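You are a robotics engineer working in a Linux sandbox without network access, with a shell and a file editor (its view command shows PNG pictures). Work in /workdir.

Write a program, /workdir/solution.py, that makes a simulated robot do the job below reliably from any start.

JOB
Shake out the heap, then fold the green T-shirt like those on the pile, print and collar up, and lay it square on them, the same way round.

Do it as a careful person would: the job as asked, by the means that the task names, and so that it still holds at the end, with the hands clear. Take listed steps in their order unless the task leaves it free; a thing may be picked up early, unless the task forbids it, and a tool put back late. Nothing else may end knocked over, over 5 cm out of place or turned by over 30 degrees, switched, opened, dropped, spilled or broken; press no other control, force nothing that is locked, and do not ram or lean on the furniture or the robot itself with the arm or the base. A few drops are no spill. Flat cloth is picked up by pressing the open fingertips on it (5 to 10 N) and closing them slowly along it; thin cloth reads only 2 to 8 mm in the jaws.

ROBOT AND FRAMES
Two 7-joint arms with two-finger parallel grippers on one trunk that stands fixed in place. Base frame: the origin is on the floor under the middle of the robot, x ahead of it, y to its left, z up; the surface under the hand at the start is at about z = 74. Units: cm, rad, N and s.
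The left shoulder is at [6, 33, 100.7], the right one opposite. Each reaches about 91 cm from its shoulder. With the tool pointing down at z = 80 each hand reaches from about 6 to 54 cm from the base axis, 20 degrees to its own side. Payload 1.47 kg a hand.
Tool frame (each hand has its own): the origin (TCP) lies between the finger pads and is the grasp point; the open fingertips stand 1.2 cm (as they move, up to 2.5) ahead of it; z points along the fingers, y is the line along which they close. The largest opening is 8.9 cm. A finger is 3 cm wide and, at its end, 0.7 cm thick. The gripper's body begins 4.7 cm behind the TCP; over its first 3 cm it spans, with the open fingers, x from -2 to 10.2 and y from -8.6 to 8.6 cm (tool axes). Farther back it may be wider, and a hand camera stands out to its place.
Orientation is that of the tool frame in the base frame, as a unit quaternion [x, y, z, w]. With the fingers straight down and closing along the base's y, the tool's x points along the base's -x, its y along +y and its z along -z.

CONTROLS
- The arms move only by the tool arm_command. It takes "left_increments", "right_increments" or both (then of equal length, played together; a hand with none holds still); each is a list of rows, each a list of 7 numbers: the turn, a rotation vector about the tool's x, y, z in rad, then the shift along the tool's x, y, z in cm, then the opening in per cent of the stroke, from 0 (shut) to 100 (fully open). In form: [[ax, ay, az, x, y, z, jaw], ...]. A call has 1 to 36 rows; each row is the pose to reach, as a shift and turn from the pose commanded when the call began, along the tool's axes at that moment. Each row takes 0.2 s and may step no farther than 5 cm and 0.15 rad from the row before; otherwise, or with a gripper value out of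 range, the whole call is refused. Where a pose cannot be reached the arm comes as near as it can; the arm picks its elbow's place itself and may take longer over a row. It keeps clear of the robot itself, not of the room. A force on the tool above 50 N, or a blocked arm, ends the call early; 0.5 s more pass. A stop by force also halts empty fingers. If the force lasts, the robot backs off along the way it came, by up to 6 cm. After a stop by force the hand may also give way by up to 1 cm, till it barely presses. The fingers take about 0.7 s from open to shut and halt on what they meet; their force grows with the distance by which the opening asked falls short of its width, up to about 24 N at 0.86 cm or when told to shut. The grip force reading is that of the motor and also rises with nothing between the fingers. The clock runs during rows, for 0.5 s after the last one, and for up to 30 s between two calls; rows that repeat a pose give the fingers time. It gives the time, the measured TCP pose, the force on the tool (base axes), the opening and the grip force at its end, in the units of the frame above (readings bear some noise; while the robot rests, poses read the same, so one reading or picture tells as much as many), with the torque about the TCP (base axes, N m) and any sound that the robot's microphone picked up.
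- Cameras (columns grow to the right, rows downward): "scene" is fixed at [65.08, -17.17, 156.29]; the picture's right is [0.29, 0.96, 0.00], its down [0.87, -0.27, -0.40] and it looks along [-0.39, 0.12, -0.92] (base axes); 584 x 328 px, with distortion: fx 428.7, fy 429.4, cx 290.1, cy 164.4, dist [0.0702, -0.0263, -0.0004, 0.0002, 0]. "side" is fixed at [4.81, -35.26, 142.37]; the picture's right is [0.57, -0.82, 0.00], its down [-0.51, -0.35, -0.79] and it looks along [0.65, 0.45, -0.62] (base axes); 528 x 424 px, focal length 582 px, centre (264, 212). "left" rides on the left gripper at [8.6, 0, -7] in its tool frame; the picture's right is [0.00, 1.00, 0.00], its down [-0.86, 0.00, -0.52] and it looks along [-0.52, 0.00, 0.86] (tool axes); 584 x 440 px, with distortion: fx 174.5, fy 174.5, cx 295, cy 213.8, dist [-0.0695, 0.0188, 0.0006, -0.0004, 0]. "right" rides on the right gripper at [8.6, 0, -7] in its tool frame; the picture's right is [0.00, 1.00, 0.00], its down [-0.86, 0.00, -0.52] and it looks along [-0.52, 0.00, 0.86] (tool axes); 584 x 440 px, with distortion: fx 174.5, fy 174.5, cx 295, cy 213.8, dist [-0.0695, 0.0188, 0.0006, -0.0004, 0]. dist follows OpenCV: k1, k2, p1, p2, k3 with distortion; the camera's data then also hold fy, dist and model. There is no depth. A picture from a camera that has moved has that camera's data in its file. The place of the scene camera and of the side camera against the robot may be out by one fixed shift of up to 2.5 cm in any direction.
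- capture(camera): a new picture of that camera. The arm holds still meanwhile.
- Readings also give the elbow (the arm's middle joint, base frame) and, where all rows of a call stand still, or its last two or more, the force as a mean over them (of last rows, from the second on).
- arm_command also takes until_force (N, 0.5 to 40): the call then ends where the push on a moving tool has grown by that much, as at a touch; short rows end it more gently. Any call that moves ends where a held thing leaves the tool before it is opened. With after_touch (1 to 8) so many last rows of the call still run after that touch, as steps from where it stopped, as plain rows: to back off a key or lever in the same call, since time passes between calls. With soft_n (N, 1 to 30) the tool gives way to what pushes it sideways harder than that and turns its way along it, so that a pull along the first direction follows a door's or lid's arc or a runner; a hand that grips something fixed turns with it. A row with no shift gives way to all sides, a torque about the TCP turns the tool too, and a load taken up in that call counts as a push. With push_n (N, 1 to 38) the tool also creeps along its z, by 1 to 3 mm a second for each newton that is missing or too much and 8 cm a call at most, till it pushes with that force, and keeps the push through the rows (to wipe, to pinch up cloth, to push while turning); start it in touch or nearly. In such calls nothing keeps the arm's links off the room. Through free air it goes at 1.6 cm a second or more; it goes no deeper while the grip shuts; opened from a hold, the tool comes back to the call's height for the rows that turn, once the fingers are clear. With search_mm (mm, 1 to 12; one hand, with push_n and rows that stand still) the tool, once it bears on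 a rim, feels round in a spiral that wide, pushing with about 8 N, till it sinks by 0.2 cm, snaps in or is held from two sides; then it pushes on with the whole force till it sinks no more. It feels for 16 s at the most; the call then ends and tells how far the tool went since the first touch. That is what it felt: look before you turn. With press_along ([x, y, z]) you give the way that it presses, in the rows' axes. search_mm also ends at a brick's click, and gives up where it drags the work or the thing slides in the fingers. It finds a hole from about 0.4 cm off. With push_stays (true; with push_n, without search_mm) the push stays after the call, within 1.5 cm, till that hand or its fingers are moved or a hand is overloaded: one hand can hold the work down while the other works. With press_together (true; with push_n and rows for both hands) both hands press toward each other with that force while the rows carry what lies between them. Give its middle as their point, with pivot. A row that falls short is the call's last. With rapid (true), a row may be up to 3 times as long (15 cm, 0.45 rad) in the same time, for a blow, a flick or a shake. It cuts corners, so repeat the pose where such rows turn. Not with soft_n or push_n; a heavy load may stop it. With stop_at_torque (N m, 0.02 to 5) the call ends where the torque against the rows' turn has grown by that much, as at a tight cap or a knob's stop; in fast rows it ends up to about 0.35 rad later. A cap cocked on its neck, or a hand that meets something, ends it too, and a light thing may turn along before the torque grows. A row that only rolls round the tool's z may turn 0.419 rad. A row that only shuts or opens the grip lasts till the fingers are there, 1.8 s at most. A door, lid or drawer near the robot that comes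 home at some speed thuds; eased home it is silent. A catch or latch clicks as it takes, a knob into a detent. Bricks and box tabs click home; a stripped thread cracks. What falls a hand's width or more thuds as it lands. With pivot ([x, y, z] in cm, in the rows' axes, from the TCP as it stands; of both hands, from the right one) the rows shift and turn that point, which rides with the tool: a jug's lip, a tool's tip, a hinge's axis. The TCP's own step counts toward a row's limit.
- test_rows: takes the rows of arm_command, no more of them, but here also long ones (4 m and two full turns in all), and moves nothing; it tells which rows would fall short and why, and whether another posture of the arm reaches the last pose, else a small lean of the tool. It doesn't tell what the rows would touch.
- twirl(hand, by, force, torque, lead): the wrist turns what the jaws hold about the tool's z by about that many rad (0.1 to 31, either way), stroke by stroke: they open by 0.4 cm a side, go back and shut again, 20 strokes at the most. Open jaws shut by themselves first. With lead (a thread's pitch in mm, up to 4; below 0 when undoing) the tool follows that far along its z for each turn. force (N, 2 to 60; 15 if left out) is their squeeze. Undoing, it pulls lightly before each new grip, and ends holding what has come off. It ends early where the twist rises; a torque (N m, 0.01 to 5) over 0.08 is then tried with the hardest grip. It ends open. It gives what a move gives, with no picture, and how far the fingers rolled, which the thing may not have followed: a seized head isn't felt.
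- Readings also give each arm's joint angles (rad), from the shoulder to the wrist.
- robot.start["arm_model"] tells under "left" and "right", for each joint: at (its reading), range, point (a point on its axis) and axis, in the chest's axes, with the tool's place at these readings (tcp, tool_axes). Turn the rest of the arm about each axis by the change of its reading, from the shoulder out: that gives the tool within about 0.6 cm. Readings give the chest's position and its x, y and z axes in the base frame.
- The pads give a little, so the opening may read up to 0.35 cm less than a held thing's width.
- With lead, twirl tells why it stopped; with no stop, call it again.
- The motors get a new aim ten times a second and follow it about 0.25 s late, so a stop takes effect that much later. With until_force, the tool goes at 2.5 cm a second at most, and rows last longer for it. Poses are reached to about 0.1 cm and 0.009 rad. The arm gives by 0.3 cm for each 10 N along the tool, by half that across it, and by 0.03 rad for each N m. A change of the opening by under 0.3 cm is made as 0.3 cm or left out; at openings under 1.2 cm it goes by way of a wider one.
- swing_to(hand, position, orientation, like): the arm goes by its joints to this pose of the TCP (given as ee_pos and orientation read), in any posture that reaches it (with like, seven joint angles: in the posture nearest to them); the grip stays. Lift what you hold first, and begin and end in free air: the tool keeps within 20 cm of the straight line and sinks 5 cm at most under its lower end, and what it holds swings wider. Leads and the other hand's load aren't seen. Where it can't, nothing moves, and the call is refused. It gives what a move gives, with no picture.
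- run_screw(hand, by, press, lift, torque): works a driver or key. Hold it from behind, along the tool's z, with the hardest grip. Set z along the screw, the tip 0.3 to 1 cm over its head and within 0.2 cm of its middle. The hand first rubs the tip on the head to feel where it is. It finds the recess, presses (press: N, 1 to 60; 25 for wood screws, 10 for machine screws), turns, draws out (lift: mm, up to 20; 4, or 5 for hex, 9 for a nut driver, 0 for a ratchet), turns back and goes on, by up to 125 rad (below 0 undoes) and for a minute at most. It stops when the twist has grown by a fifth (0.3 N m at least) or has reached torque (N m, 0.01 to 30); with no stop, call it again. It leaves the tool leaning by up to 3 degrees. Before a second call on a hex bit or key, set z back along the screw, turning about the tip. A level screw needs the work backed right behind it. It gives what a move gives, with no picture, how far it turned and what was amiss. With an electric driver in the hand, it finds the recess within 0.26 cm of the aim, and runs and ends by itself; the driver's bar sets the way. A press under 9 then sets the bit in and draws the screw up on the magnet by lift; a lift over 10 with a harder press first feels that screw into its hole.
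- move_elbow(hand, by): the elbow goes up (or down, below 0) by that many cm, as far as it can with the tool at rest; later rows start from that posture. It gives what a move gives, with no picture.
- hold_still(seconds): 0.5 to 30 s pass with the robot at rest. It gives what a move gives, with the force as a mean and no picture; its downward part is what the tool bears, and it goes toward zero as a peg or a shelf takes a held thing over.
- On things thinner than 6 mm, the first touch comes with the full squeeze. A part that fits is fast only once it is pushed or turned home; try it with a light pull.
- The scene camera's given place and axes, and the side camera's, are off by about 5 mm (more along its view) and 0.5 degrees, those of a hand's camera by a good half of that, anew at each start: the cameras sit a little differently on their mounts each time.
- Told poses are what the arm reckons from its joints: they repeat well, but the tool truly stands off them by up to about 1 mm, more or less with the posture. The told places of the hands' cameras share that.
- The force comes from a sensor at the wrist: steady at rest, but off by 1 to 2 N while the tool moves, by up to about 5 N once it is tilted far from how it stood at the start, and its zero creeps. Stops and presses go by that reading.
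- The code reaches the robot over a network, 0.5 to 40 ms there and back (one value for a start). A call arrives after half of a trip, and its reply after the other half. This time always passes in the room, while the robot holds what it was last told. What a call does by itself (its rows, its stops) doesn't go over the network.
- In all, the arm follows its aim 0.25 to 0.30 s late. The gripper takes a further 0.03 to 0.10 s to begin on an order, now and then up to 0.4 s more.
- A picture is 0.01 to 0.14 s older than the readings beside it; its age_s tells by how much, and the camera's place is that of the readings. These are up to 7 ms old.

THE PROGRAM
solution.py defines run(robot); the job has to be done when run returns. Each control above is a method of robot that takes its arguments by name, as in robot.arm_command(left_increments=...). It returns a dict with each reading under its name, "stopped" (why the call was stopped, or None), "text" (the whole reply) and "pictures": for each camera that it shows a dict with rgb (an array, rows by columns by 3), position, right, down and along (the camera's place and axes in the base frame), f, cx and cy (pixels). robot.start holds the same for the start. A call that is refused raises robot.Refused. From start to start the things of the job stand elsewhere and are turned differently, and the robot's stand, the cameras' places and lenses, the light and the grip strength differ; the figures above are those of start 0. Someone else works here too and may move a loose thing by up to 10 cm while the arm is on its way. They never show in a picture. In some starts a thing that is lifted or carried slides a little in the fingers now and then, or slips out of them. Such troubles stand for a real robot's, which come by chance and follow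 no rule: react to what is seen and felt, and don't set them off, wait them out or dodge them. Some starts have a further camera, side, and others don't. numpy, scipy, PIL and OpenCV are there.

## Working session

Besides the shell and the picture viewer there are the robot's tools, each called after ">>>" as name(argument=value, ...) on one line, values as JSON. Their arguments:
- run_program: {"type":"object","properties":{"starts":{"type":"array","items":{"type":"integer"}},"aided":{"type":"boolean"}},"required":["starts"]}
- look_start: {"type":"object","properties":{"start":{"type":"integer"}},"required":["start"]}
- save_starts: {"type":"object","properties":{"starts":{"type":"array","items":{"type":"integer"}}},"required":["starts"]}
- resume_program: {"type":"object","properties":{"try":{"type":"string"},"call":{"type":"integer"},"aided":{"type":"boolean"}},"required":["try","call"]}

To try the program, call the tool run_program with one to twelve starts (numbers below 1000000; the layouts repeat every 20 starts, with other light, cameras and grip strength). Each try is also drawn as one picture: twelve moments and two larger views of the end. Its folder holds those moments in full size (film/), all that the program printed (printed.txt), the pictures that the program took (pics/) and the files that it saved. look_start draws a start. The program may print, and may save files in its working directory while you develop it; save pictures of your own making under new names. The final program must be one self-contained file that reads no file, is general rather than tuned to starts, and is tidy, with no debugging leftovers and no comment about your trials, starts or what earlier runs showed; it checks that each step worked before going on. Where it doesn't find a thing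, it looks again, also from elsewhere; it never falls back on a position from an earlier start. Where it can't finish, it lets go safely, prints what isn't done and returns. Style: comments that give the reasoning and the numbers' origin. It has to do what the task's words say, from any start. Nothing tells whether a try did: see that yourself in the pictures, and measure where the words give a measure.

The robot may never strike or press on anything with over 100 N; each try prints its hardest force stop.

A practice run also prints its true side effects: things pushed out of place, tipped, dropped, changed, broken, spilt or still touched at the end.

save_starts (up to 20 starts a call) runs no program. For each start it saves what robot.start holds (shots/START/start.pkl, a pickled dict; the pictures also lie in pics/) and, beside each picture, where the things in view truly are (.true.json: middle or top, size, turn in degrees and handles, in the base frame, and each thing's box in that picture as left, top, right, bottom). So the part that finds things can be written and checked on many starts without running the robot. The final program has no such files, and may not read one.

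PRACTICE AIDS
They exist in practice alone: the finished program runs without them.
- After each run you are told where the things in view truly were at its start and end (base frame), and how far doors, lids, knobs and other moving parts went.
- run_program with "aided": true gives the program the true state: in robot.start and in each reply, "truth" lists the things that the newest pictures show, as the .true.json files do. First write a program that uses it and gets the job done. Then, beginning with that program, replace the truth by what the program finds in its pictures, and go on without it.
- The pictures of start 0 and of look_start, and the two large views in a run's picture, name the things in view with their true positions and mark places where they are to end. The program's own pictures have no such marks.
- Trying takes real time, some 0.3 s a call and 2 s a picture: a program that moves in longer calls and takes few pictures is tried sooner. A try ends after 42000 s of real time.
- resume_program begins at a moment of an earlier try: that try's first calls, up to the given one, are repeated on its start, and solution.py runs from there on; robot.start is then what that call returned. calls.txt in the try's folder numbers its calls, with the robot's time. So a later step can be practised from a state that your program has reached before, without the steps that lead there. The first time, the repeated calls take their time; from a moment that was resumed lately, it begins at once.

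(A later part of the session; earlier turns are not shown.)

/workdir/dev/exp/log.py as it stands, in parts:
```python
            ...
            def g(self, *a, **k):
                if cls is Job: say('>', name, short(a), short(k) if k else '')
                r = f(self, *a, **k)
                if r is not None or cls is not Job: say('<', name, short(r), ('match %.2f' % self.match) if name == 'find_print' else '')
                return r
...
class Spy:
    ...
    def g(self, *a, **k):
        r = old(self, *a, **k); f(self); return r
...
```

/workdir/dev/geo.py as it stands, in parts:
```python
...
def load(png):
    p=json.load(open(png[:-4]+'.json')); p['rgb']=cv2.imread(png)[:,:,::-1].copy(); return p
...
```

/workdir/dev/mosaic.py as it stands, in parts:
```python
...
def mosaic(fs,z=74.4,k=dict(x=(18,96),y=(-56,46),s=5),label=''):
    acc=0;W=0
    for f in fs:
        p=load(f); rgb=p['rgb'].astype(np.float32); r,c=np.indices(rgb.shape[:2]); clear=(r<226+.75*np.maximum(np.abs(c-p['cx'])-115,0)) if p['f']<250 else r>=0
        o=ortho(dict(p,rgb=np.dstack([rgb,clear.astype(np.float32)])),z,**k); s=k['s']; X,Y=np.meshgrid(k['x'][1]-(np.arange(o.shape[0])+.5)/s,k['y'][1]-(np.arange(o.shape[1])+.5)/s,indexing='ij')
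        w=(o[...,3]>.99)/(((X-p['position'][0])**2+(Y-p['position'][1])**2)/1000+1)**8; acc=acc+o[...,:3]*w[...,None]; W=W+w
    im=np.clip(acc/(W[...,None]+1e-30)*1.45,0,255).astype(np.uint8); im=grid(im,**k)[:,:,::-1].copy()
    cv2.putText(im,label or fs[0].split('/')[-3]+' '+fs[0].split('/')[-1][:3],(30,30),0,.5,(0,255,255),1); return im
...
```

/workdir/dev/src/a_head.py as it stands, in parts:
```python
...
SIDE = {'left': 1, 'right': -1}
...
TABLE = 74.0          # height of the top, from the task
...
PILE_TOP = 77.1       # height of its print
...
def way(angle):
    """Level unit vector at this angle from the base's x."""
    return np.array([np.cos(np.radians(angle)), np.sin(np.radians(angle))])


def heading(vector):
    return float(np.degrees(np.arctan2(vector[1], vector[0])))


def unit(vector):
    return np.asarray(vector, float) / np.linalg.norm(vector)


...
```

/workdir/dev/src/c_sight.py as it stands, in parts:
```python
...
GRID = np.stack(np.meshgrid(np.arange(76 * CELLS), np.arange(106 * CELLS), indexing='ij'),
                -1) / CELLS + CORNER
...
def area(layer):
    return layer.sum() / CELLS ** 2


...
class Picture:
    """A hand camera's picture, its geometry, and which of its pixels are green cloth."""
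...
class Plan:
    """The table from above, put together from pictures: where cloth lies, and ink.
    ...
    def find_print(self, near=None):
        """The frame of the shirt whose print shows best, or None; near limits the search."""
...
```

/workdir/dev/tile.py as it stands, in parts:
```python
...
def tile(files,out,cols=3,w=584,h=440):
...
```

```bash
cd /workdir/dev; cat -n src/d_job.py | sed -n 270,530p
```

```text
   270	                    and sample(plan.shirt, hem + 4 * way(facing)).mean() > 0.85
   271	                    and sample(plan.shirt, hem - 4 * way(facing)).mean() < 0.15):
   272	                raise Trouble('the hem does not lie open')
   273	            # 1.7 in from both edges, the corner is between the fingers.
   274	            places = self.pinch({
   275	                hand: (corner + 1.7 * (way(facing) - SIDE[hand] * way(facing + 90)),
   276	                       facing + 90 * SIDE[hand]) for hand, corner in zip(HANDS, (left, right))},
   277	                correct=plan.follow)
   278	            if places:
   279	                return np.linalg.norm(places['left'] - places['right'])
   280	        raise Trouble('the corners of the hem could not be pinched')
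   281	
   282	    def shake_and_spread(self, span):
   283	        """Shake the shirt out by its hem and draw it flat, collar toward the robot.
   284	
   285	        The top is hardly deeper than the shirt is long, so the collar is let down just
   286	        before its near edge and drawn up over it, which keeps the shirt taut.
   287	        """
   288	        arms, y = self.arms, self.middle_line()
   289	
   290	        def hold(x, z, **leg):
   291	            return abreast((x, y), 0, max(span + 1, 42.5), z, **leg)
   292	
   293	        arms.move(hold(48, 104), hold(44, 144, ease=True), step=12)
   294	        arms.check_hold(*HANDS)
   295	        arms.move(*[hold(44, z, step=13) for z in (154, 154, 142, 142) * 2],
   296	                  hold(SPREAD_X, 146, ease=True, rows=6), hold(SPREAD_X, 146, rows=2))
   297	        arms.check_hold(*HANDS)
   298	        arms.move(hold(SPREAD_X + 2, 136), hold(83, 81), hold(86, 78), step=6)
   299	        arms.check_hold(*HANDS)
   300	        arms.release(HANDS)
   301	
   302	    # ------------------------------------------------------------ folding
   303	
   304	    def take_middle(self):
   305	        """Pinch both sides of the flat shirt at its cross fold; returns their distance."""
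   306	        for _ in range(3):
   307	            plan = self.survey()
   308	            shirt = plan.find_print()
   309	            if shirt is None:
   310	                raise Trouble('the spread shirt does not show its print')
   311	            targets, middle = {}, shirt.point(CROSS_FOLD, 0)
   312	            facing = nearest(shirt.facing + 180, 0)
   313	            for hand in HANDS:
   314	                outward = way(facing + 90) * SIDE[hand]
   315	                side = plan.edge(middle, outward, 30) or HALF_BODY
   316	                if side < HALF_BODY - 5 or abs(facing) > 30:
   317	                    raise Trouble('the shirt does not lie flat')
   318	                place = middle + outward * (min(side, HALF_BODY + 2.5) - 2.2)
   319	                targets[hand] = (place, facing + 90 * SIDE[hand])
   320	            places = self.pinch(targets, correct=plan.confirm)
   321	            if places:
   322	                return np.linalg.norm(places['left'] - places['right'])
   323	        raise Trouble('the sides of the shirt could not be pinched')
   324	
   325	    def fold_hem_under(self, span):
   326	        """Lift the shirt till both halves hang free, and draw it down away from the robot.
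   327	
   328	        The hands keep 1 wider than they took it, or the fold would sag. The path is shallow
   329	        where the ends touch down, so that these trail.
   330	        """
   331	        arms, y = self.arms, self.middle_line()
   332	        start = (arms.place('left')[0] + arms.place('right')[0]) / 2
   333	
   334	        def hold(x, z, **leg):
   335	            return abreast((x, y), 0, span + 1, z, **leg)
   336	
   337	        arms.move(hold(start - 6, 98), hold(start - 14, 116), hold(22, 116, ease=True),
   338	                  hold(22, 116, rows=2), step=8)
   339	        arms.check_hold(*HANDS)
   340	        arms.move(hold(24, 110), hold(42, 102), hold(62, 83), hold(67, 77.5), step=6)
   341	        arms.check_hold(*HANDS)
   342	        arms.release(HANDS, away=(1, 0), opening=3)
   343	
   344	    def take_side(self):
   345	        """Pinch the halved shirt on its side fold, the one toward the pile.
   346	
   347	        Returns its frame, its length, and how far below the collar each hand holds it.
   348	        """
   349	        for _ in range(3):
   350	            plan = self.survey(level=TABLE + 0.8)
   351	            shirt = plan.find_print()
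   352	            if shirt is None or abs(nearest(shirt.facing, 180) - 180) > 30:
   353	                raise Trouble('the halved shirt does not show its print')
   354	            folds = [20 + (plan.edge(shirt.point(20, left), -way(shirt.facing), 25) or 0)
   355	                     for left in (-HALF_PILE, 0, HALF_PILE)]
   356	            if np.abs(np.subtract(folds, CROSS_FOLD)).max() > (2.2 if self.strict else 5):
   357	                raise Trouble('the cross fold is out of place')
   358	            # The hem lies hidden below and ends about 28 from the fold; the left hand must
   359	            # catch it too. Any nearer than 23, the hands would touch.
   360	            downs = {'left': folds[0] - HEM_GRIP, 'right': folds[0] - 1.7}
   361	            targets = {hand: (shirt.point(downs[hand], -HALF_PILE),
   362	                              nearest(shirt.facing, 180) + SIDE_YAW[hand]) for hand in HANDS}
   363	            # The hands turn while they are still apart.
   364	            self.arms.move({hand: at(place + [0, 4 if hand == 'left' else -20], 102, yaw, (0, 0))
   365	                            for hand, (place, yaw) in targets.items()})
   366	            # Four layers need a wider bite than two.
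   367	            if self.pinch(targets, TABLE + 0.5, opening=SIDE_OPENING, correct=plan.confirm):
   368	                return shirt, np.mean(folds), downs
   369	        raise Trouble('the side fold could not be pinched')
   370	
   371	    def lay_on_pile(self, shirt, length, downs):
   372	        """Hang the shirt from its side fold, turn it like the pile and lay it in a zigzag.
   373	
   374	        The far side hangs lowest. It is laid first, going left; at the pile's left edge
   375	        the hands turn back, which makes that fold, and draw the front over it. The near
   376	        side, hanging behind the front, is drawn under it on the way to the right edge.
   377	        """
   378	        arms = self.arms
   379	        span, grip = downs['right'] - downs['left'], (downs['left'] + downs['right']) / 2
   380	
   381	        def carry(middle, facing, z, **leg):
   382	            aims = {hand: at(middle + way(facing) * SIDE[hand] * span / 2, z,
   383	                             facing + SIDE_YAW[hand], (0, 0)) for hand in HANDS}
   384	            # The left wrist meets its stop 25 degrees short of the arm's own direction.
   385	            left = aims['left']
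   386	            left[3] = max(left[3], heading(left[:3] - shoulder('left')) + 25)
   387	            return dict(aims, **leg)
   388	
   389	        start, facing = shirt.point(grip, 4 - HALF_PILE), nearest(shirt.facing, 180)
   390	        arms.move(carry(start, facing, 90), carry(start, facing, 126), step=9)
   391	        arms.check_hold(*HANDS)
   392	        self.track_pile(self.picture('left'))
   393	        pile, leftward = self.pile, way(self.pile.facing + 90)
   394	        edge = pile.point(LAY_MIDDLE - length / 2 + grip, -HALF_PILE)
   395	
   396	        def over(across, height, leans, ahead=0, **leg):
   397	            """Fingertips so far left of the pile's right edge and above its top."""
   398	            aims = carry(edge + across * leftward + ahead * way(pile.facing), pile.facing,
   399	                         PILE_TOP + height, **leg)
   400	            for hand, lean in zip(HANDS, leans):
   401	                aims[hand][:3] += 2.5 * np.r_[-leftward * way(lean)[1], way(lean)[0]]
   402	                aims[hand][4:6] = leftward * lean
   403	            return aims
   404	
   405	        goal = edge - 10 * leftward
   406	        arms.move(*[carry(start + (goal - start) * part, facing + (pile.facing - facing) * part,
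   407	                          126 + 6 * min(1, 3 * part)) for part in np.linspace(0.1, 1, 10)],
   408	                  over(ZIG[0][0] - 6, 52, (0, 35), SHEAR, ease=True),
   409	                  over(ZIG[0][0] - 6, 52, (0, 35), SHEAR, rows=3), step=9)
   410	        arms.check_hold(*HANDS)
   411	        self.on_pile = True
   412	        # The right arm gets to the pile's left edge only with its fingers pointing there.
   413	        arms.move(over(*ZIG[0], (0, 45), SHEAR), over(*ZIG[1], (0, 60), SHEAR), step=5)
   414	        arms.check_hold(*HANDS)
   415	        arms.move(over(*ZIG[2], (0, 60), SHEAR / 2), over(*ZIG[3], (7, 15)), over(*ZIG[4], (15, 15)), step=4)
   416	        arms.check_hold(*HANDS)
   417	        arms.release(HANDS, away=-leftward, opening=2.5, height=5)
   418	        arms.move({'left': at(z=100, lean=(0, 0)), 'right': at((36, -20), 105)})
   419	
   420	    def pat_flat(self):
   421	        """Press the side folds down, as they stand up in loops, most of all at the corners."""
   422	        for down, left in PATS:
   423	            place, yaw = self.pile.point(down, left), self.pile.facing + 90
   424	            above, pressed = ({'left': pinch_aim('left', place, yaw, PACKET_PRESSED + height, 7)}
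   425	                              for height in (5, 0))
   426	            self.arms.move(above, dict(pressed, step=3), dict(pressed, rows=2))
   427	            self.arms.move(above)
   428	
   429	    def check_packet(self):
   430	        """Measure the laid shirt from straight above, against the task's 2.5 and 1.5."""
   431	        pile = self.pile
   432	        middle = pile.point(PILE_LENGTH / 2, 3.5)       # the camera is 8.6 right of the hand
   433	        self.arms.move({'left': at(middle, 118, pile.facing + 90, (0, 0), OPEN)})
   434	        picture = self.picture('left')
   435	        shirt = Plan([picture], PACKET_TOP).find_print(pile)
   436	        if shirt is None:
   437	            raise Trouble('the folded shirt does not show its print')
   438	        down, left = pile.measure(shirt.point(PRINT_MIDDLE, 0))
   439	        if (abs(down - PRINT_MIDDLE) > 3 or abs(left) > 2.5
   440	                or abs(nearest(shirt.facing - pile.facing, 0)) > 6):
   441	            raise Trouble('the shirt does not lie square on the pile')
   442	        # The folds are round, so the outline lies halfway up the shirt.
   443	        down, left = pile.measure(GRID[Plan([picture], (PILE_TOP + PACKET_TOP) / 2 + 0.6).shirt])
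   444	        if down.min() < -3:
   445	            raise Trouble('something sticks out at the collar')
   446	        for out, along, size in ((down, left, PILE_LENGTH), (left, down, HALF_PILE),
   447	                                 (-left, down, HALF_PILE)):
   448	            # How far each strip reaches, of twelve that run toward this edge.
   449	            strips = np.digitize(along, np.linspace(along.min(), along.max(), 13)[1:-1])
   450	            reach = [out[strips == strip].max() for strip in np.unique(strips)]
   451	            if abs(np.median(reach) - size) > 2.2:
   452	                raise Trouble("an edge of the shirt is off the pile's")
   453	            if max(reach) > min(np.median(reach) + 2, size + 3):
   454	                raise Trouble('something sticks out of the folded shirt')
   455	
   456	    # ------------------------------------------------------------ the whole
   457	
   458	    def regroup(self):
   459	        """After a mishap, part the hands; returns the one that still has the shirt, if any."""
   460	        arms = self.arms
   461	        holder = next(iter(arms.holding()), None)
   462	        arms.move(dict({hand: at(jaw=5) for hand in HANDS if hand != holder}, rows=3),
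   463	                  {hand: at(z=max(arms.place(hand)[2], 86)) for hand in HANDS})
   464	        for hand in ('right', 'left'):      # at the pile, the right hand is under the left arm
   465	            x, y, z = arms.place(hand)
   466	            y = -10 + SIDE[hand] * max(SIDE[hand] * (y + 10), 20)
   467	            arms.move({hand: at((x, y))},
   468	                      {hand: at((45, y), np.clip(z, 112, 150), 90 * SIDE[hand], (0, 0))})
   469	        return holder
   470	
   471	    def attempt(self, first):
   472	        """The whole job, from wherever the shirt is now."""
   473	        holder = None if first else self.regroup()
   474	        if self.pile is None:
   475	            self.find_pile()
   476	        if holder is None:
   477	            holder = self.take_back() if self.on_pile else self.take_lobe()
   478	        self.on_pile = False
   479	        # Only a lobe of the untouched heap can be trusted to be a corner.
   480	        self.take_sleeves(holder, at_corner=first)
   481	        self.lay_by_sleeves()
   482	        self.shake_and_spread(self.take_hem())
   483	        self.fold_hem_under(self.take_middle())
   484	        self.lay_on_pile(*self.take_side())
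   485	        self.pat_flat()
   486	        self.check_packet()
   487	
   488	    def let_go(self):
   489	        """Put down what a hand still holds, in the middle of the table, and clear the hands."""
   490	        holder = self.regroup()
   491	        if holder:
   492	            self.arms.move({holder: at((50, -10), 112)}, {holder: at((62, -10), 80)}, step=6)
   493	            self.arms.release([holder])
   494	
   495	
   496	SPREAD_X, HEM_GRIP, SIDE_OPENING, LAY_MIDDLE, SHEAR = 18, 25.5, 6, 16.7, 0
   497	SIDE_YAW = {'left': 12, 'right': -188}
   498	ZIG = [(8.5, 48), (32, 26), (28, 19), (4.4, 4.5), (2.9, 2)]
   499	PATS = [(31, -10.5), (11, -10.5), (11, 10.5), (31, 10.5), (31, 2)]
   500	
   501	
   502	def run(robot):
   503	    job = Job(robot)
   504	    for attempt in range(8):
   505	        # A pass takes about 150 s; none is begun after 600 s.
   506	        job.strict = job.arms.last['t'] < 400 and attempt < 6
   507	        try:
   508	            job.attempt(first=attempt == 0)
   509	            print('The shirt is folded and lies on the pile.')
   510	            return
   511	        except (Trouble, robot.Refused) as trouble:
   512	            reason = str(trouble)
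   513	            print(f'Pass {attempt + 1}: {reason}.')
   514	        if job.arms.last['t'] > 600:
   515	            break
   516	    try:
   517	        job.let_go()
   518	    except (Trouble, robot.Refused) as trouble:
   519	        print(f'While letting go: {trouble}.')
   520	    print(f'Not done: the shirt is not neatly folded on the pile, as {reason}.')
```

View /workdir/view/t.jpg

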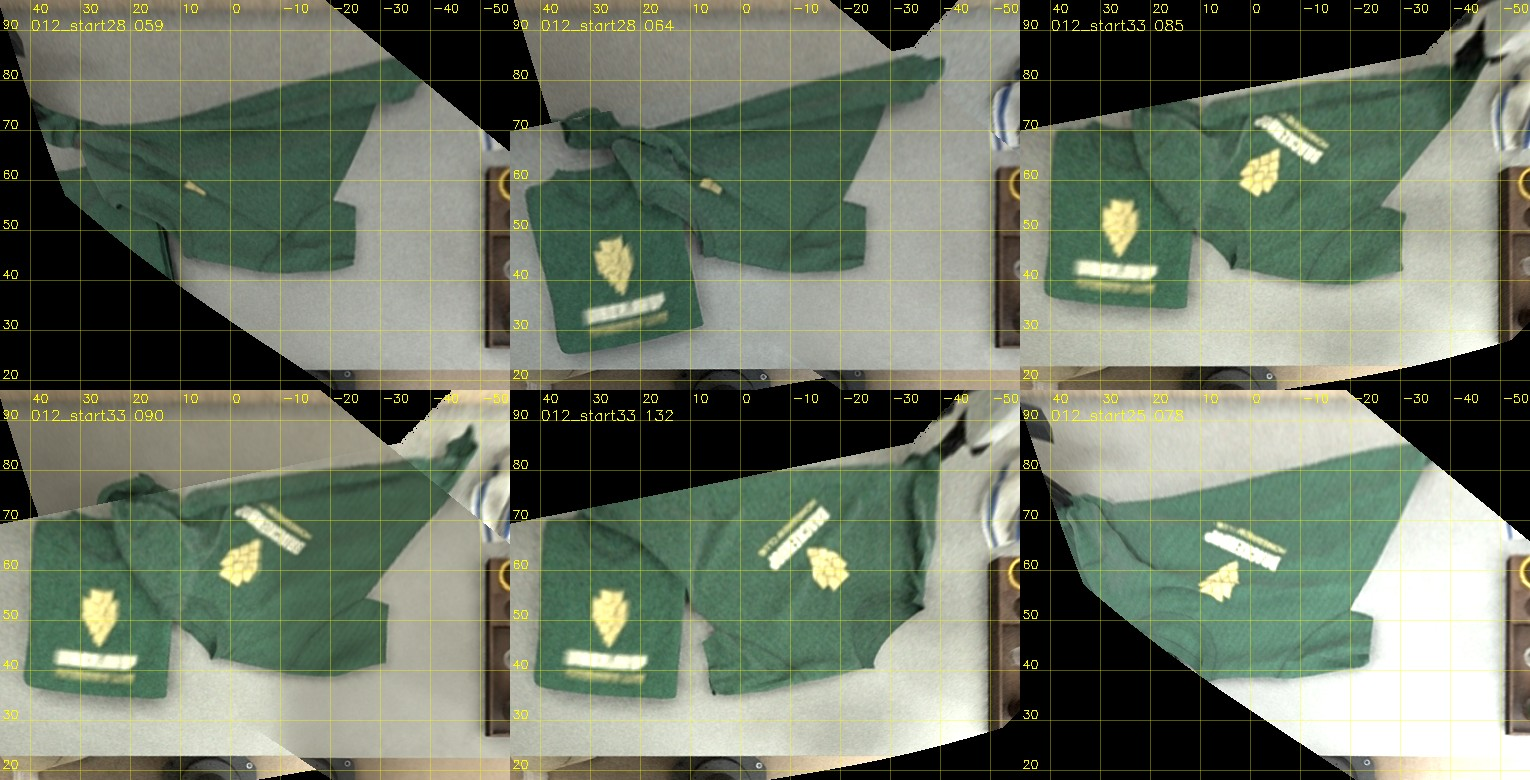

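```bash
cd /workdir/dev; cat trail.py; echo ------; cat exp/log.py; echo ------; cat exp/r12.py; echo -----; cat build.sh; cat sl2.sh; cat ed.py; ls; ls ../runs | tail -40
```

```text
import sys; sys.path.insert(0,'/workdir/dev')
from mosaic import *
import re,glob
ims=[]
for run in sys.argv[1:]:
    L=open('/workdir/runs/%s/log.txt'%run).read().split('\n'); k={'left':0,'right':0}; g=lambda c:sorted(glob.glob('/workdir/runs/%s/pics/*_%s.png'%(run,c)))[1:]; on=False; cur=[]
    for l in L:
        if l.startswith('> '): on=l.startswith('> take_trailing')
        m=re.match(r'  \d+ cap (\w+)',l)
        if m:
            c=m.group(1)
            if on: cur.append(g(c)[k[c]])
            k[c]+=1
        elif cur: ims.append(mosaic(cur)); cur=[]
tile(ims,'/workdir/view/t.jpg',3,510,390)
------


# ---- development wrapper
import time, traceback
LANES = {3772:0,4377:1,3796:2,3780:3,3839:4,3756:5,3692:6,3748:7,4297:8,4559:9,3777:10,3693:11,4502:13,4540:14,4570:15,3741:16,4198:17,3721:18,3776:19}
def say(*a):
    with open('log.txt', 'a') as f: print(*a, file=f)
def short(v):
    if isinstance(v, Frame): return 'F(%.1f %.1f %.1f)' % (*v.origin, v.facing)
    if isinstance(v, (Plan, Picture)): return type(v).__name__
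    if isinstance(v, dict): return '{' + ' '.join('%s:%s' % (k, short(x)) for k, x in v.items()) + '}'
    if isinstance(v, (list, tuple, np.ndarray)): return '[' + ' '.join(short(x) for x in v) + ']'
    if isinstance(v, (float, np.floating)): return '%.2f' % v if abs(v) < 1.5 else '%.1f' % v
    return str(v)
def traced(cls, *names):
    for name in names:
        if not hasattr(cls, name): continue
        def wrap(f, name=name):
            def g(self, *a, **k):
                if cls is Job: say('>', name, short(a), short(k) if k else '')
                r = f(self, *a, **k)
                if r is not None or cls is not Job: say('<', name, short(r), ('match %.2f' % self.match) if name == 'find_print' else '')
                return r
            return g
        setattr(cls, name, wrap(getattr(cls, name)))
traced(Job, *[n for n in vars(Job) if n[0] != '_' and n not in ('picture', 'look', 'survey', 'middle_line', 'pinch_tip', 'off_pile', 'track_pile')])
traced(Plan, 'find_print', 'shift_in', 'shows_print', 'edge', 'farthest')
class Spy:
    def __init__(s, r):
        s.r, s.start, s.Refused, s.n, s.t, s.film = r, r.start, r.Refused, 0, r.start.get('t', 0), True
        s.cams = [c for c in ('scene', 'side') if c in r.start['pictures']] or ['scene']
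    def truth(s, res):
        out = ''
        for t in res.get('truth') or []:
            if t['name'] == 'green t-shirt': out += ' T' + short([t.get('own_corners'), t.get('neck'), t.get('lies_open'), t.get('top_z')])
        return out
    def capture(s, camera):
        res = s.r.capture(camera=camera); s.n += 1
        if camera in HANDS: say('  %d cap %s' % (s.n, camera))
        return res
    def swing_to(s, **k):
        res = s.r.swing_to(**k); s.n += 1; s.t = res['t']; say('  %d swing' % s.n, k['hand'], short(res[k['hand'] + '_joint angles'])); return res
    def arm_command(s, **k):
        t0 = time.time(); res = s.r.arm_command(**k); s.n += 1
        hands = [h for h in HANDS if h + '_increments' in k]; n = len(k[hands[0] + '_increments'])
        say('  %d go %d%s t%.1f dt%.1f real%.0f' % (s.n, n, ' push' if 'push_n' in k else '', res['t'], res['t'] - s.t, time.time() - t0),
            *['%s%s F%s w%.2f%s' % (h[0], short(res[h + '_ee_pos']), short([int(round(f)) for f in res[h + '_ft_force']]), res[h + '_grip_width'],
              ' q' + short(res[h + '_joint angles']) if abs(res[h + '_joint angles'][2]) > .9 or max(abs(q) for q in res[h + '_joint angles'][4::2]) > 2.9 else '') for h in hands])
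        s.t = res['t']
        for line in res['text'].split('\n'):
            if res['stopped'] and 'stop' in line or any(w in line for w in ('reach', 'sound', 'heard', 'left the tool', 'slip')): say('     !!', line[:300])
        if s.film and any(res[h + '_grip_width'] < 4.5 for h in HANDS):
            for c in s.cams: got = s.capture(c)
            if s.truth(got): say('    ', s.truth(got))
        return res
def lane(robot, table):
    n = LANES.get(int(round(robot.start['left_ee_pos'][0] * 100)))
    say('lane', n, table.get(n)); globals().update(table.get(n, {}))
    return n
def guarded(robot, body):
    spy = Spy(robot); job = Job(spy); t0 = time.time()
    try:
        body(job); print('end ok')
    except Exception as e:
        say(traceback.format_exc()); print('FAILED', repr(e)[:200])
        try:
            job.arms.release(HANDS); job.look()
        except Exception: say(traceback.format_exc())
    for c in spy.cams: say(spy.truth(spy.capture(c)))
    print('sim %.0f real %.0f' % (spy.t, time.time() - t0))
def inspect(job, first=True):
    A, pile = job.arms, job.pile
    if first: job.look()
    ahead = np.r_[way(pile.facing + 90) * np.sin(np.radians(75)), -np.cos(np.radians(75))]
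    A.move({'left': at(pile.point(PILE_MIDDLE, 0) + [8, 3], 112, 25, (0, 0)), 'right': at((45, -30), 105, -170)})
    A.move({'right': at(pile.point(PILE_MIDDLE, -32), 87, pile.facing + 90 - 360, way(pile.facing + 90) * 75)})
    say('INSPECT'); job.picture('right'); plan = Plan([job.picture('left')], PILE_TOP + 2); f = plan.find_print(pile)
    if f: say('RESULT', short(pile.measure(f.point(PILE_MIDDLE, 0))), short(f.facing - pile.facing))
    say(job.robot.truth(job.robot.capture('scene')))
    A.move({'right': at((45, -30), 105, -170, (0, 0))})
def pat(job, places, jaw=7, depth=2.2):
    A, pile = job.arms, job.pile
    for down, left in places:
        aim = pinch_aim('left', pile.point(down, left), pile.facing + 90, PILE_TOP + depth, jaw)
        A.move({'left': aim + np.eye(7)[2] * 8}, {'left': aim, 'step': 3}, {'left': at(), 'rows': 2})
        A.move({'left': aim + np.eye(7)[2] * 8}); say(job.robot.truth(job.robot.capture('scene')))
final_run = run
def side_look(job):
    A, pile = job.arms, job.pile
    A.move({'left': at(pile.point(PILE_LENGTH / 2, 3.5), 118, pile.facing + 90, (0, 0), OPEN), 'right': at((45, -30), 105, -170, jaw=OPEN)})
    A.move({'right': at(pile.point(PILE_LENGTH / 2, -32), 87.5, pile.facing + 90 - 360, way(pile.facing + 90) * 75)})
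    say('INSPECT', short(pile)); job.picture('right'); job.picture('left')
    say(job.robot.truth(job.robot.capture('scene')))
    A.move({'right': at((45, -30), 105, -170, (0, 0))})
def spied(robot):
    spy = Spy(robot); t0 = time.time()
    try: final_run(spy)
    except Exception as e: say(traceback.format_exc()); print('CRASH', repr(e)[:200])
    for c in spy.cams: say(spy.truth(spy.capture(c)))
    print('sim %.0f real %.0f' % (spy.t, time.time() - t0))
def after(name, f):
    old = getattr(Job, name)
    def g(self, *a, **k):
        r = old(self, *a, **k); f(self); return r
    setattr(Job, name, g)
_init = Trouble.__init__
def _say(self, *a): say('TROUBLE', *a); _init(self, *a)
Trouble.__init__ = _say
------
def run(robot):
    n = lane(robot, {5: {}, 6: dict(SHEAR=1.5), 9: dict(SHEAR=1.5, SPREAD_X=16), 10: dict(SHEAR=3, SPREAD_X=20), 8: {}, 13: dict(SHEAR=1.5, PATS=[(31, 10.5), (31, 3), (31, -10.5), (21, -11), (11, -11), (11, 11), (21, 11)])})
    after('find_pile', side_look); after('pat_flat', side_look)
    move = Arms.move
    def watched(self, *legs, **k):
        move(self, *legs, **k)
        if 6.5 < self.aim['left'][6] < 7.5 and len(legs) == 1: say('PAT', short(self.place('left')), self.robot.truth(self.robot.capture('scene'))[-10:])
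    Arms.move = watched
    spied(robot)
-----
cd /workdir/dev/src; cat a_head.py b_arms.py c_sight.py d_job.py "$@"
# compact log: bash dev/sl2.sh RUN [from-regex] [to-regex]
python3 - "$@" <<'PY'
import sys,re
L=open('/workdir/runs/%s/log.txt'%sys.argv[1]).read().split('\n'); a=int(sys.argv[2]) if len(sys.argv)>2 else 0; b=int(sys.argv[3]) if len(sys.argv)>3 else 9999; n=0; lastT=None
for l in L:
    m=re.match(r'  (\d+) ',l)
    if m: n=int(m.group(1))
    if not a<=n<=b or ' cap ' in l or l.startswith('  File') or l.startswith('    ') and 'T[' not in l and '!!' not in l: continue
    if re.match(r'> (spread|fold |lay_diagonal|take_sleeves|pinch)',l) or not l.strip(): continue
    if ' go ' in l and not re.search(r'w0\.',l) and ' q[' not in l: continue
    if 'T[' in l:
        v=[round(float(x)) for x in re.findall(r'-?\d+\.?\d*',l)]
        if v==lastT: continue
        lastT=v; l='      hR%d,%d,%d hL%d,%d,%d sL%d,%d,%d sR%d,%d,%d n%d,%d,%d'%tuple(v[:15]) if len(v)>=15 else l
    l=re.sub(r' dt[\d.]+ real\d+','',l); l=re.sub(r'(-?\d+\.\d+)(?=[ \]])',lambda m:m.group(1),l)
    print(l[:200])
PY
def sub(p,*pairs):
    p='/workdir/dev/'+p; s=open(p).read()
    for a,b in pairs:
        assert s.count(a)==1,(p,a,s.count(a)); s=s.replace(a,b)
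    open(p,'w').write(s)
def cut(p,a,b,new):
    p='/workdir/dev/'+p; s=open(p).read(); i=s.index(a); j=s.index(b,i) if b else len(s); open(p,'w').write(s[:i]+new+s[j:])
arm.py
build.sh
cloth.py
ed.py
endv.py
endv2.py
exp
explib.py
geo.py
heaps
jit.py
kin.py
kin2.py
layouts.json
m1.py
m2.py
mock.py
mock0.py
montage.py
mosaic.py
old
orth.py
pick.py
render.py
scenery.py
sidev.py
sl.sh
sl2.sh
slog.sh
src
stages.py
t1.py
t2.py
tile.py
trail.py
005_start3
005_start5
005_start7
006_start0
006_start16
006_start2
006_start3
006_start6
006_start7
007_start0
007_start16
007_start2
007_start3
007_start6
007_start7
008_start13
008_start14
008_start15
008_start17
008_start18
008_start19
009_start18
010_start0
010_start13
010_start15
010_start17
010_start2
010_start8
011_start1
011_start16
011_start19
011_start3
011_start4
011_start7
012_start25
012_start26
012_start28
012_start29
012_start30
012_start33
```

```bash
cd /workdir/dev; cat mosaic.py | head -40; grep -n "take_trailing\|lay_diagonal\|find_print" ../runs/012_start28/log.txt | head; grep -c . ../runs/01[01]*/log.txt; grep -n "take_trailing" ../runs/0{08,10,11}*/log.txt | head -50
```

```text
import sys; sys.path.insert(0,'/workdir/dev')
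from geo import *; from tile import tile; from pick import pick
def mosaic(fs,z=74.4,k=dict(x=(18,96),y=(-56,46),s=5),label=''):
    acc=0;W=0
    for f in fs:
        p=load(f); rgb=p['rgb'].astype(np.float32); r,c=np.indices(rgb.shape[:2]); clear=(r<226+.75*np.maximum(np.abs(c-p['cx'])-115,0)) if p['f']<250 else r>=0
        o=ortho(dict(p,rgb=np.dstack([rgb,clear.astype(np.float32)])),z,**k); s=k['s']; X,Y=np.meshgrid(k['x'][1]-(np.arange(o.shape[0])+.5)/s,k['y'][1]-(np.arange(o.shape[1])+.5)/s,indexing='ij')
        w=(o[...,3]>.99)/(((X-p['position'][0])**2+(Y-p['position'][1])**2)/1000+1)**8; acc=acc+o[...,:3]*w[...,None]; W=W+w
    im=np.clip(acc/(W[...,None]+1e-30)*1.45,0,255).astype(np.uint8); im=grid(im,**k)[:,:,::-1].copy()
    cv2.putText(im,label or fs[0].split('/')[-3]+' '+fs[0].split('/')[-1][:3],(30,30),0,.5,(0,255,255),1); return im
if __name__=='__main__':
    ims=[mosaic(fs) for run in sys.argv[3:] for fs in pick(run,sys.argv[2])]
    tile(ims,'/workdir/view/t.jpg',int(sys.argv[1]),510,390); print(len(ims))
7:< find_print F(61.9 28.5 12.6) match 0.96
19:< find_print F(61.9 28.5 12.8) match 0.97
24:< find_print None match 0.00
36:> lay_diagonal [left True] 
60:< lay_diagonal [left {left:[68.5 30.0] right:[80.4 -37.8]}] 
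61:> take_trailing [{left:[68.5 30.0] right:[80.4 -37.8]}] 
70:< find_print F(61.9 28.3 12.6) match 0.95
80:< take_trailing left 
81:> lay_diagonal [left True] 
../runs/010_start0/log.txt:179
../runs/010_start13/log.txt:164
../runs/010_start15/log.txt:178
../runs/010_start17/log.txt:314
../runs/010_start2/log.txt:259
../runs/010_start8/log.txt:136
../runs/011_start1/log.txt:192
../runs/011_start16/log.txt:199
../runs/011_start19/log.txt:192
../runs/011_start3/log.txt:192
../runs/011_start4/log.txt:199
../runs/011_start7/log.txt:196
```

```bash
cd /workdir/dev; grep -n "^[<>] " ../runs/011_start3/log.txt | sed -n 1,24p | cut -c1-150; grep -n "^[<>] " ../runs/010_start2/log.txt | sed -n 1,30p | cut -c1-150; sed -n 1,30p geo.py
```

```text
2:> find_pile [] 
6:< find_print F(70.5 23.6 -10.1) match 0.96
7:> take_lobe [] 
16:> pinch [Plan {left:[[47.7 -15.5] 144.5]}] {level:74.8 hover:15 radius:6}
19:< shift_in [0.00 0.00] 
23:< pinch {left:[47.7 -15.5]} 
24:< take_lobe left 
25:> spread [left] 
26:> take_sleeves [left] 
27:> lay_diagonal [left] 
28:> take_lowest [left] 
44:< take_lowest 71.3 
51:< lay_diagonal [left {left:[68.5 29.7] right:[80.4 -37.6]}] 
55:< farthest [41.9 -26.5] 
56:> pinch [Plan {right:[[43.1 -24.7] -35.0]}] 
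60:< shift_in [0.00 -0.50] 
65:< pinch {right:[43.1 -25.2]} 
66:> lay_by_sleeves [] 
73:> take_hem [] 
77:< find_print F(70.5 23.5 -10.3) match 0.92
78:< farthest [30.2 0.53] 
79:< farthest [30.6 3.0] 
80:< farthest [31.5 -43.7] 
81:> pinch [Plan {left:[[32.3 1.37] 91.1] right:[[33.2 -42.0] -88.9]}] 
2:> find_pile [] 
6:< find_print F(68.8 27.2 -6.5) match 0.96
7:> take_lobe [] 
16:> pinch [Plan {left:[[47.1 -15.0] 142.8]}] {level:74.8 hover:15 radius:6}
19:< shift_in [0.75 -0.25] 
23:< pinch {left:[47.9 -15.2]} 
24:< take_lobe left 
25:> spread [left] 
26:> take_sleeves [left] 
27:> lay_diagonal [left] 
28:> take_lowest [left] 
44:< take_lowest 70.6 
49:> take_lowest [right] 
63:< take_lowest 76.2 
70:< lay_diagonal [right {left:[68.1 32.1] right:[80.8 -40.0]}] 
74:< find_print F(68.8 27.2 -6.4) match 0.95
75:< farthest [44.4 -33.0] 
76:< shows_print True 
82:< find_print F(68.8 27.2 -6.5) match 0.94
83:< farthest [44.2 -31.8] 
84:< shows_print True 
85:> pinch [Plan {right:[[45.4 -30.0] -35.0]}] 
88:< shift_in [0.00 -0.50] 
92:< pinch {right:[45.4 -30.5]} 
93:> lay_diagonal [right] 
94:> take_lowest [right] 
123:< take_lowest 74.8 
130:< lay_diagonal [right {left:[68.2 31.4] right:[80.7 -39.3]}] 
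134:< find_print F(68.7 27.2 -6.3) match 0.95
135:< farthest [35.5 5.7] 
import numpy as np, cv2, json, pickle
def project(p, P):
    P=np.asarray(P,float); d=P-np.asarray(p['position'])
    x=d@np.asarray(p['right']); y=d@np.asarray(p['down']); z=d@np.asarray(p['along'])
    zz=np.maximum(z,1e-3); a=x/zz; b=y/zz
    k=p.get('dist'); ok=z>1
    if k is not None:
        k1,k2,p1,p2,k3=k; r2=a*a+b*b
        ok&=r2<(6.5 if p['f']<250 else 1.3)
        s=1+k1*r2+k2*r2**2+k3*r2**3
        a,b=a*s+2*p1*a*b+p2*(r2+2*a*a), b*s+p1*(r2+2*b*b)+2*p2*a*b
    u=p['f']*a+p['cx']; v=p.get('fy',p['f'])*b+p['cy']
    return np.stack([np.where(ok,u,-1e4),np.where(ok,v,-1e4)],-1)
def ortho(p,z=74,x=(10,95),y=(-90,60),s=6):
    X,Y=np.meshgrid(x[1]-(np.arange(int((x[1]-x[0])*s))+.5)/s, y[1]-(np.arange(int((y[1]-y[0])*s))+.5)/s,indexing='ij')
    uv=project(p,np.stack([X,Y,np.full_like(X,z)],-1)).astype(np.float32)
    return cv2.remap(p['rgb'],uv[...,0],uv[...,1],cv2.INTER_CUBIC)
def grid(im,x=(10,95),y=(-90,60),s=6):
    im=im.copy()
    for v in range(int(np.ceil(x[0]/10))*10,int(x[1])+1,10):
        r=int((x[1]-v)*s); ov=im.copy(); cv2.line(ov,(0,r),(im.shape[1],r),(255,255,0),1); im=cv2.addWeighted(ov,.35,im,.65,0); cv2.putText(im,str(v),(2,r-2),0,.4,(255,255,0),1)
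    for v in range(int(np.ceil(y[0]/10))*10,int(y[1])+1,10):
        c=int((y[1]-v)*s); ov=im.copy(); cv2.line(ov,(c,0),(c,im.shape[0]),(255,255,0),1); im=cv2.addWeighted(ov,.35,im,.65,0); cv2.putText(im,str(v),(c+2,12),0,.4,(255,255,0),1)
    return im
def load(png):
    p=json.load(open(png[:-4]+'.json')); p['rgb']=cv2.imread(png)[:,:,::-1].copy(); return p
def save(name,rgb): cv2.imwrite(name,rgb[:,:,::-1])
```

```bash
cd /workdir/dev; cat > ink.py <<'EOF'
import sys,re,glob; sys.path.insert(0,'/workdir/dev')
from geo import load
from mosaic import mosaic, tile
import subprocess
exec(subprocess.check_output('bash /workdir/dev/build.sh',shell=True).decode())
def groups(run):
    L=open('/workdir/runs/%s/log.txt'%run).read().split('\n'); k={'left':0,'right':0}; g=lambda c:sorted(glob.glob('/workdir/runs/%s/pics/*_%s.png'%(run,c)))[1:]
    cur=[]; tag=None; out=[]; pile=None; ends=None
    for l in L:
        m=re.match(r'  \d+ cap (\w+)',l)
        if m:
            c=m.group(1); cur.append((c,g(c)[k[c]])); k[c]+=1; continue
        if cur: out.append((tag,cur,ends)); cur=[]; tag=None
        if l.startswith('< lay_diagonal'):
            v=[float(x) for x in re.findall(r'-?\d+\.\d+',l)]; ends={'left':np.array(v[:2]),'right':np.array(v[2:4])}; tag='diag'
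        if l.startswith('> take_hem'): tag='hem'
    return out
if __name__=='__main__':
  ims=[]
  for run in sys.argv[1:]:
    G=groups(run); casts={c:Picture(load(f)).cast for c,f in G[0][1]}
    pile=Plan([Picture(load(G[0][1][0][1]))],PILE_TOP).find_print(); s=run
    for tag,fs,ends in G:
        if not tag: continue
        plan=Plan([Picture(load(f),casts.get(c)) for c,f in fs],TABLE+.4,pile)
        if tag=='diag':
            leftward=unit(ends['left']-ends['right']); backward=way(heading(leftward)+90)
            along,behind=(GRID-ends['right'])@leftward,(GRID-ends['right'])@backward
            band=plan.shirt&(np.abs(behind-20)<2); se='right' if (along[band]<11).any() else 'left'
            chest=(np.abs(along-36-5*SIDE[se])<12)&(np.abs(behind-13)<8)
            s+=' | diag %s min %.1f pale %.1f >.5 %.1f a26 %.0f'%(se,along[band].min(),area(plan.pale*chest),area((plan.pale>.5)&chest),area(plan.shirt&(behind>26)))
            ims.append(mosaic([f for c,f in fs]))
        else: s+=' | hem ink %.1f >.5 %.1f'%(area(plan.ink*plan.shirt),area((plan.ink>.5)&plan.shirt))
    print(s)
  tile(ims,'/workdir/view/t.jpg',5,306,234)
EOF
python3 ink.py 010_start{0,13,15,17,2,8} 011_start{1,3,4,7,16,19} 012_start{25,26,28,29,30,33}
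```

```text
010_start0 | diag left min 22.0 pale 68.2 >.5 72.8 a26 306 | hem ink 0.0 >.5 0.0
010_start13 | diag left min 20.2 pale 63.1 >.5 67.1 a26 315 | hem ink 0.0 >.5 0.0
010_start15 | diag left min 21.6 pale 60.4 >.5 68.0 a26 316 | hem ink 0.0 >.5 0.0
010_start17 | diag left min 19.6 pale 61.2 >.5 64.6 a26 272 | diag right min 9.6 pale 56.9 >.5 66.3 a26 356 | diag left min 19.4 pale 48.7 >.5 52.0 a26 384 | hem ink 0.1 >.5 0.0
010_start2 | diag left min 12.2 pale 44.3 >.5 48.7 a26 271 | diag right min 3.8 pale 71.3 >.5 76.4 a26 430 | hem ink 0.4 >.5 0.0
010_start8 | diag left min 13.2 pale 22.2 >.5 18.1 a26 6 | hem ink 41.4 >.5 43.7
011_start1 | diag left min 21.1 pale 53.2 >.5 61.8 a26 274 | hem ink 0.0 >.5 0.0
011_start3 | diag left min 15.2 pale 37.9 >.5 40.5 a26 337 | hem ink 0.0 >.5 0.0
011_start4 | diag left min 22.2 pale 53.2 >.5 58.8 a26 316 | hem ink 0.0 >.5 0.0
011_start7 | diag left min 15.1 pale 38.2 >.5 40.3 a26 176 | hem ink 0.3 >.5 0.0
011_start16 | diag left min 21.2 pale 62.4 >.5 69.1 a26 298 | hem ink 0.0 >.5 0.0
011_start19 | diag left min 16.5 pale 17.7 >.5 19.0 a26 133 | hem ink 0.0 >.5 0.0
012_start25 | diag left min 17.3 pale 52.4 >.5 59.1 a26 338 | hem ink 0.1 >.5 0.0
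012_start26 | diag left min 19.4 pale 64.9 >.5 71.5 a26 343 | hem ink 0.1 >.5 0.0
012_start28 | diag left min 19.2 pale 2.1 >.5 2.0 a26 213
012_start29 | diag left min 20.7 pale 67.7 >.5 73.2 a26 367 | hem ink 0.0 >.5 0.0
012_start30 | diag left min 19.6 pale 62.6 >.5 67.8 a26 302 | hem ink 0.0 >.5 0.0
012_start33 | diag left min 13.1 pale 62.2 >.5 66.9 a26 320 | diag right min 4.5 pale 75.1 >.5 79.4 a26 436 | hem ink 0.5 >.5 0.0
```

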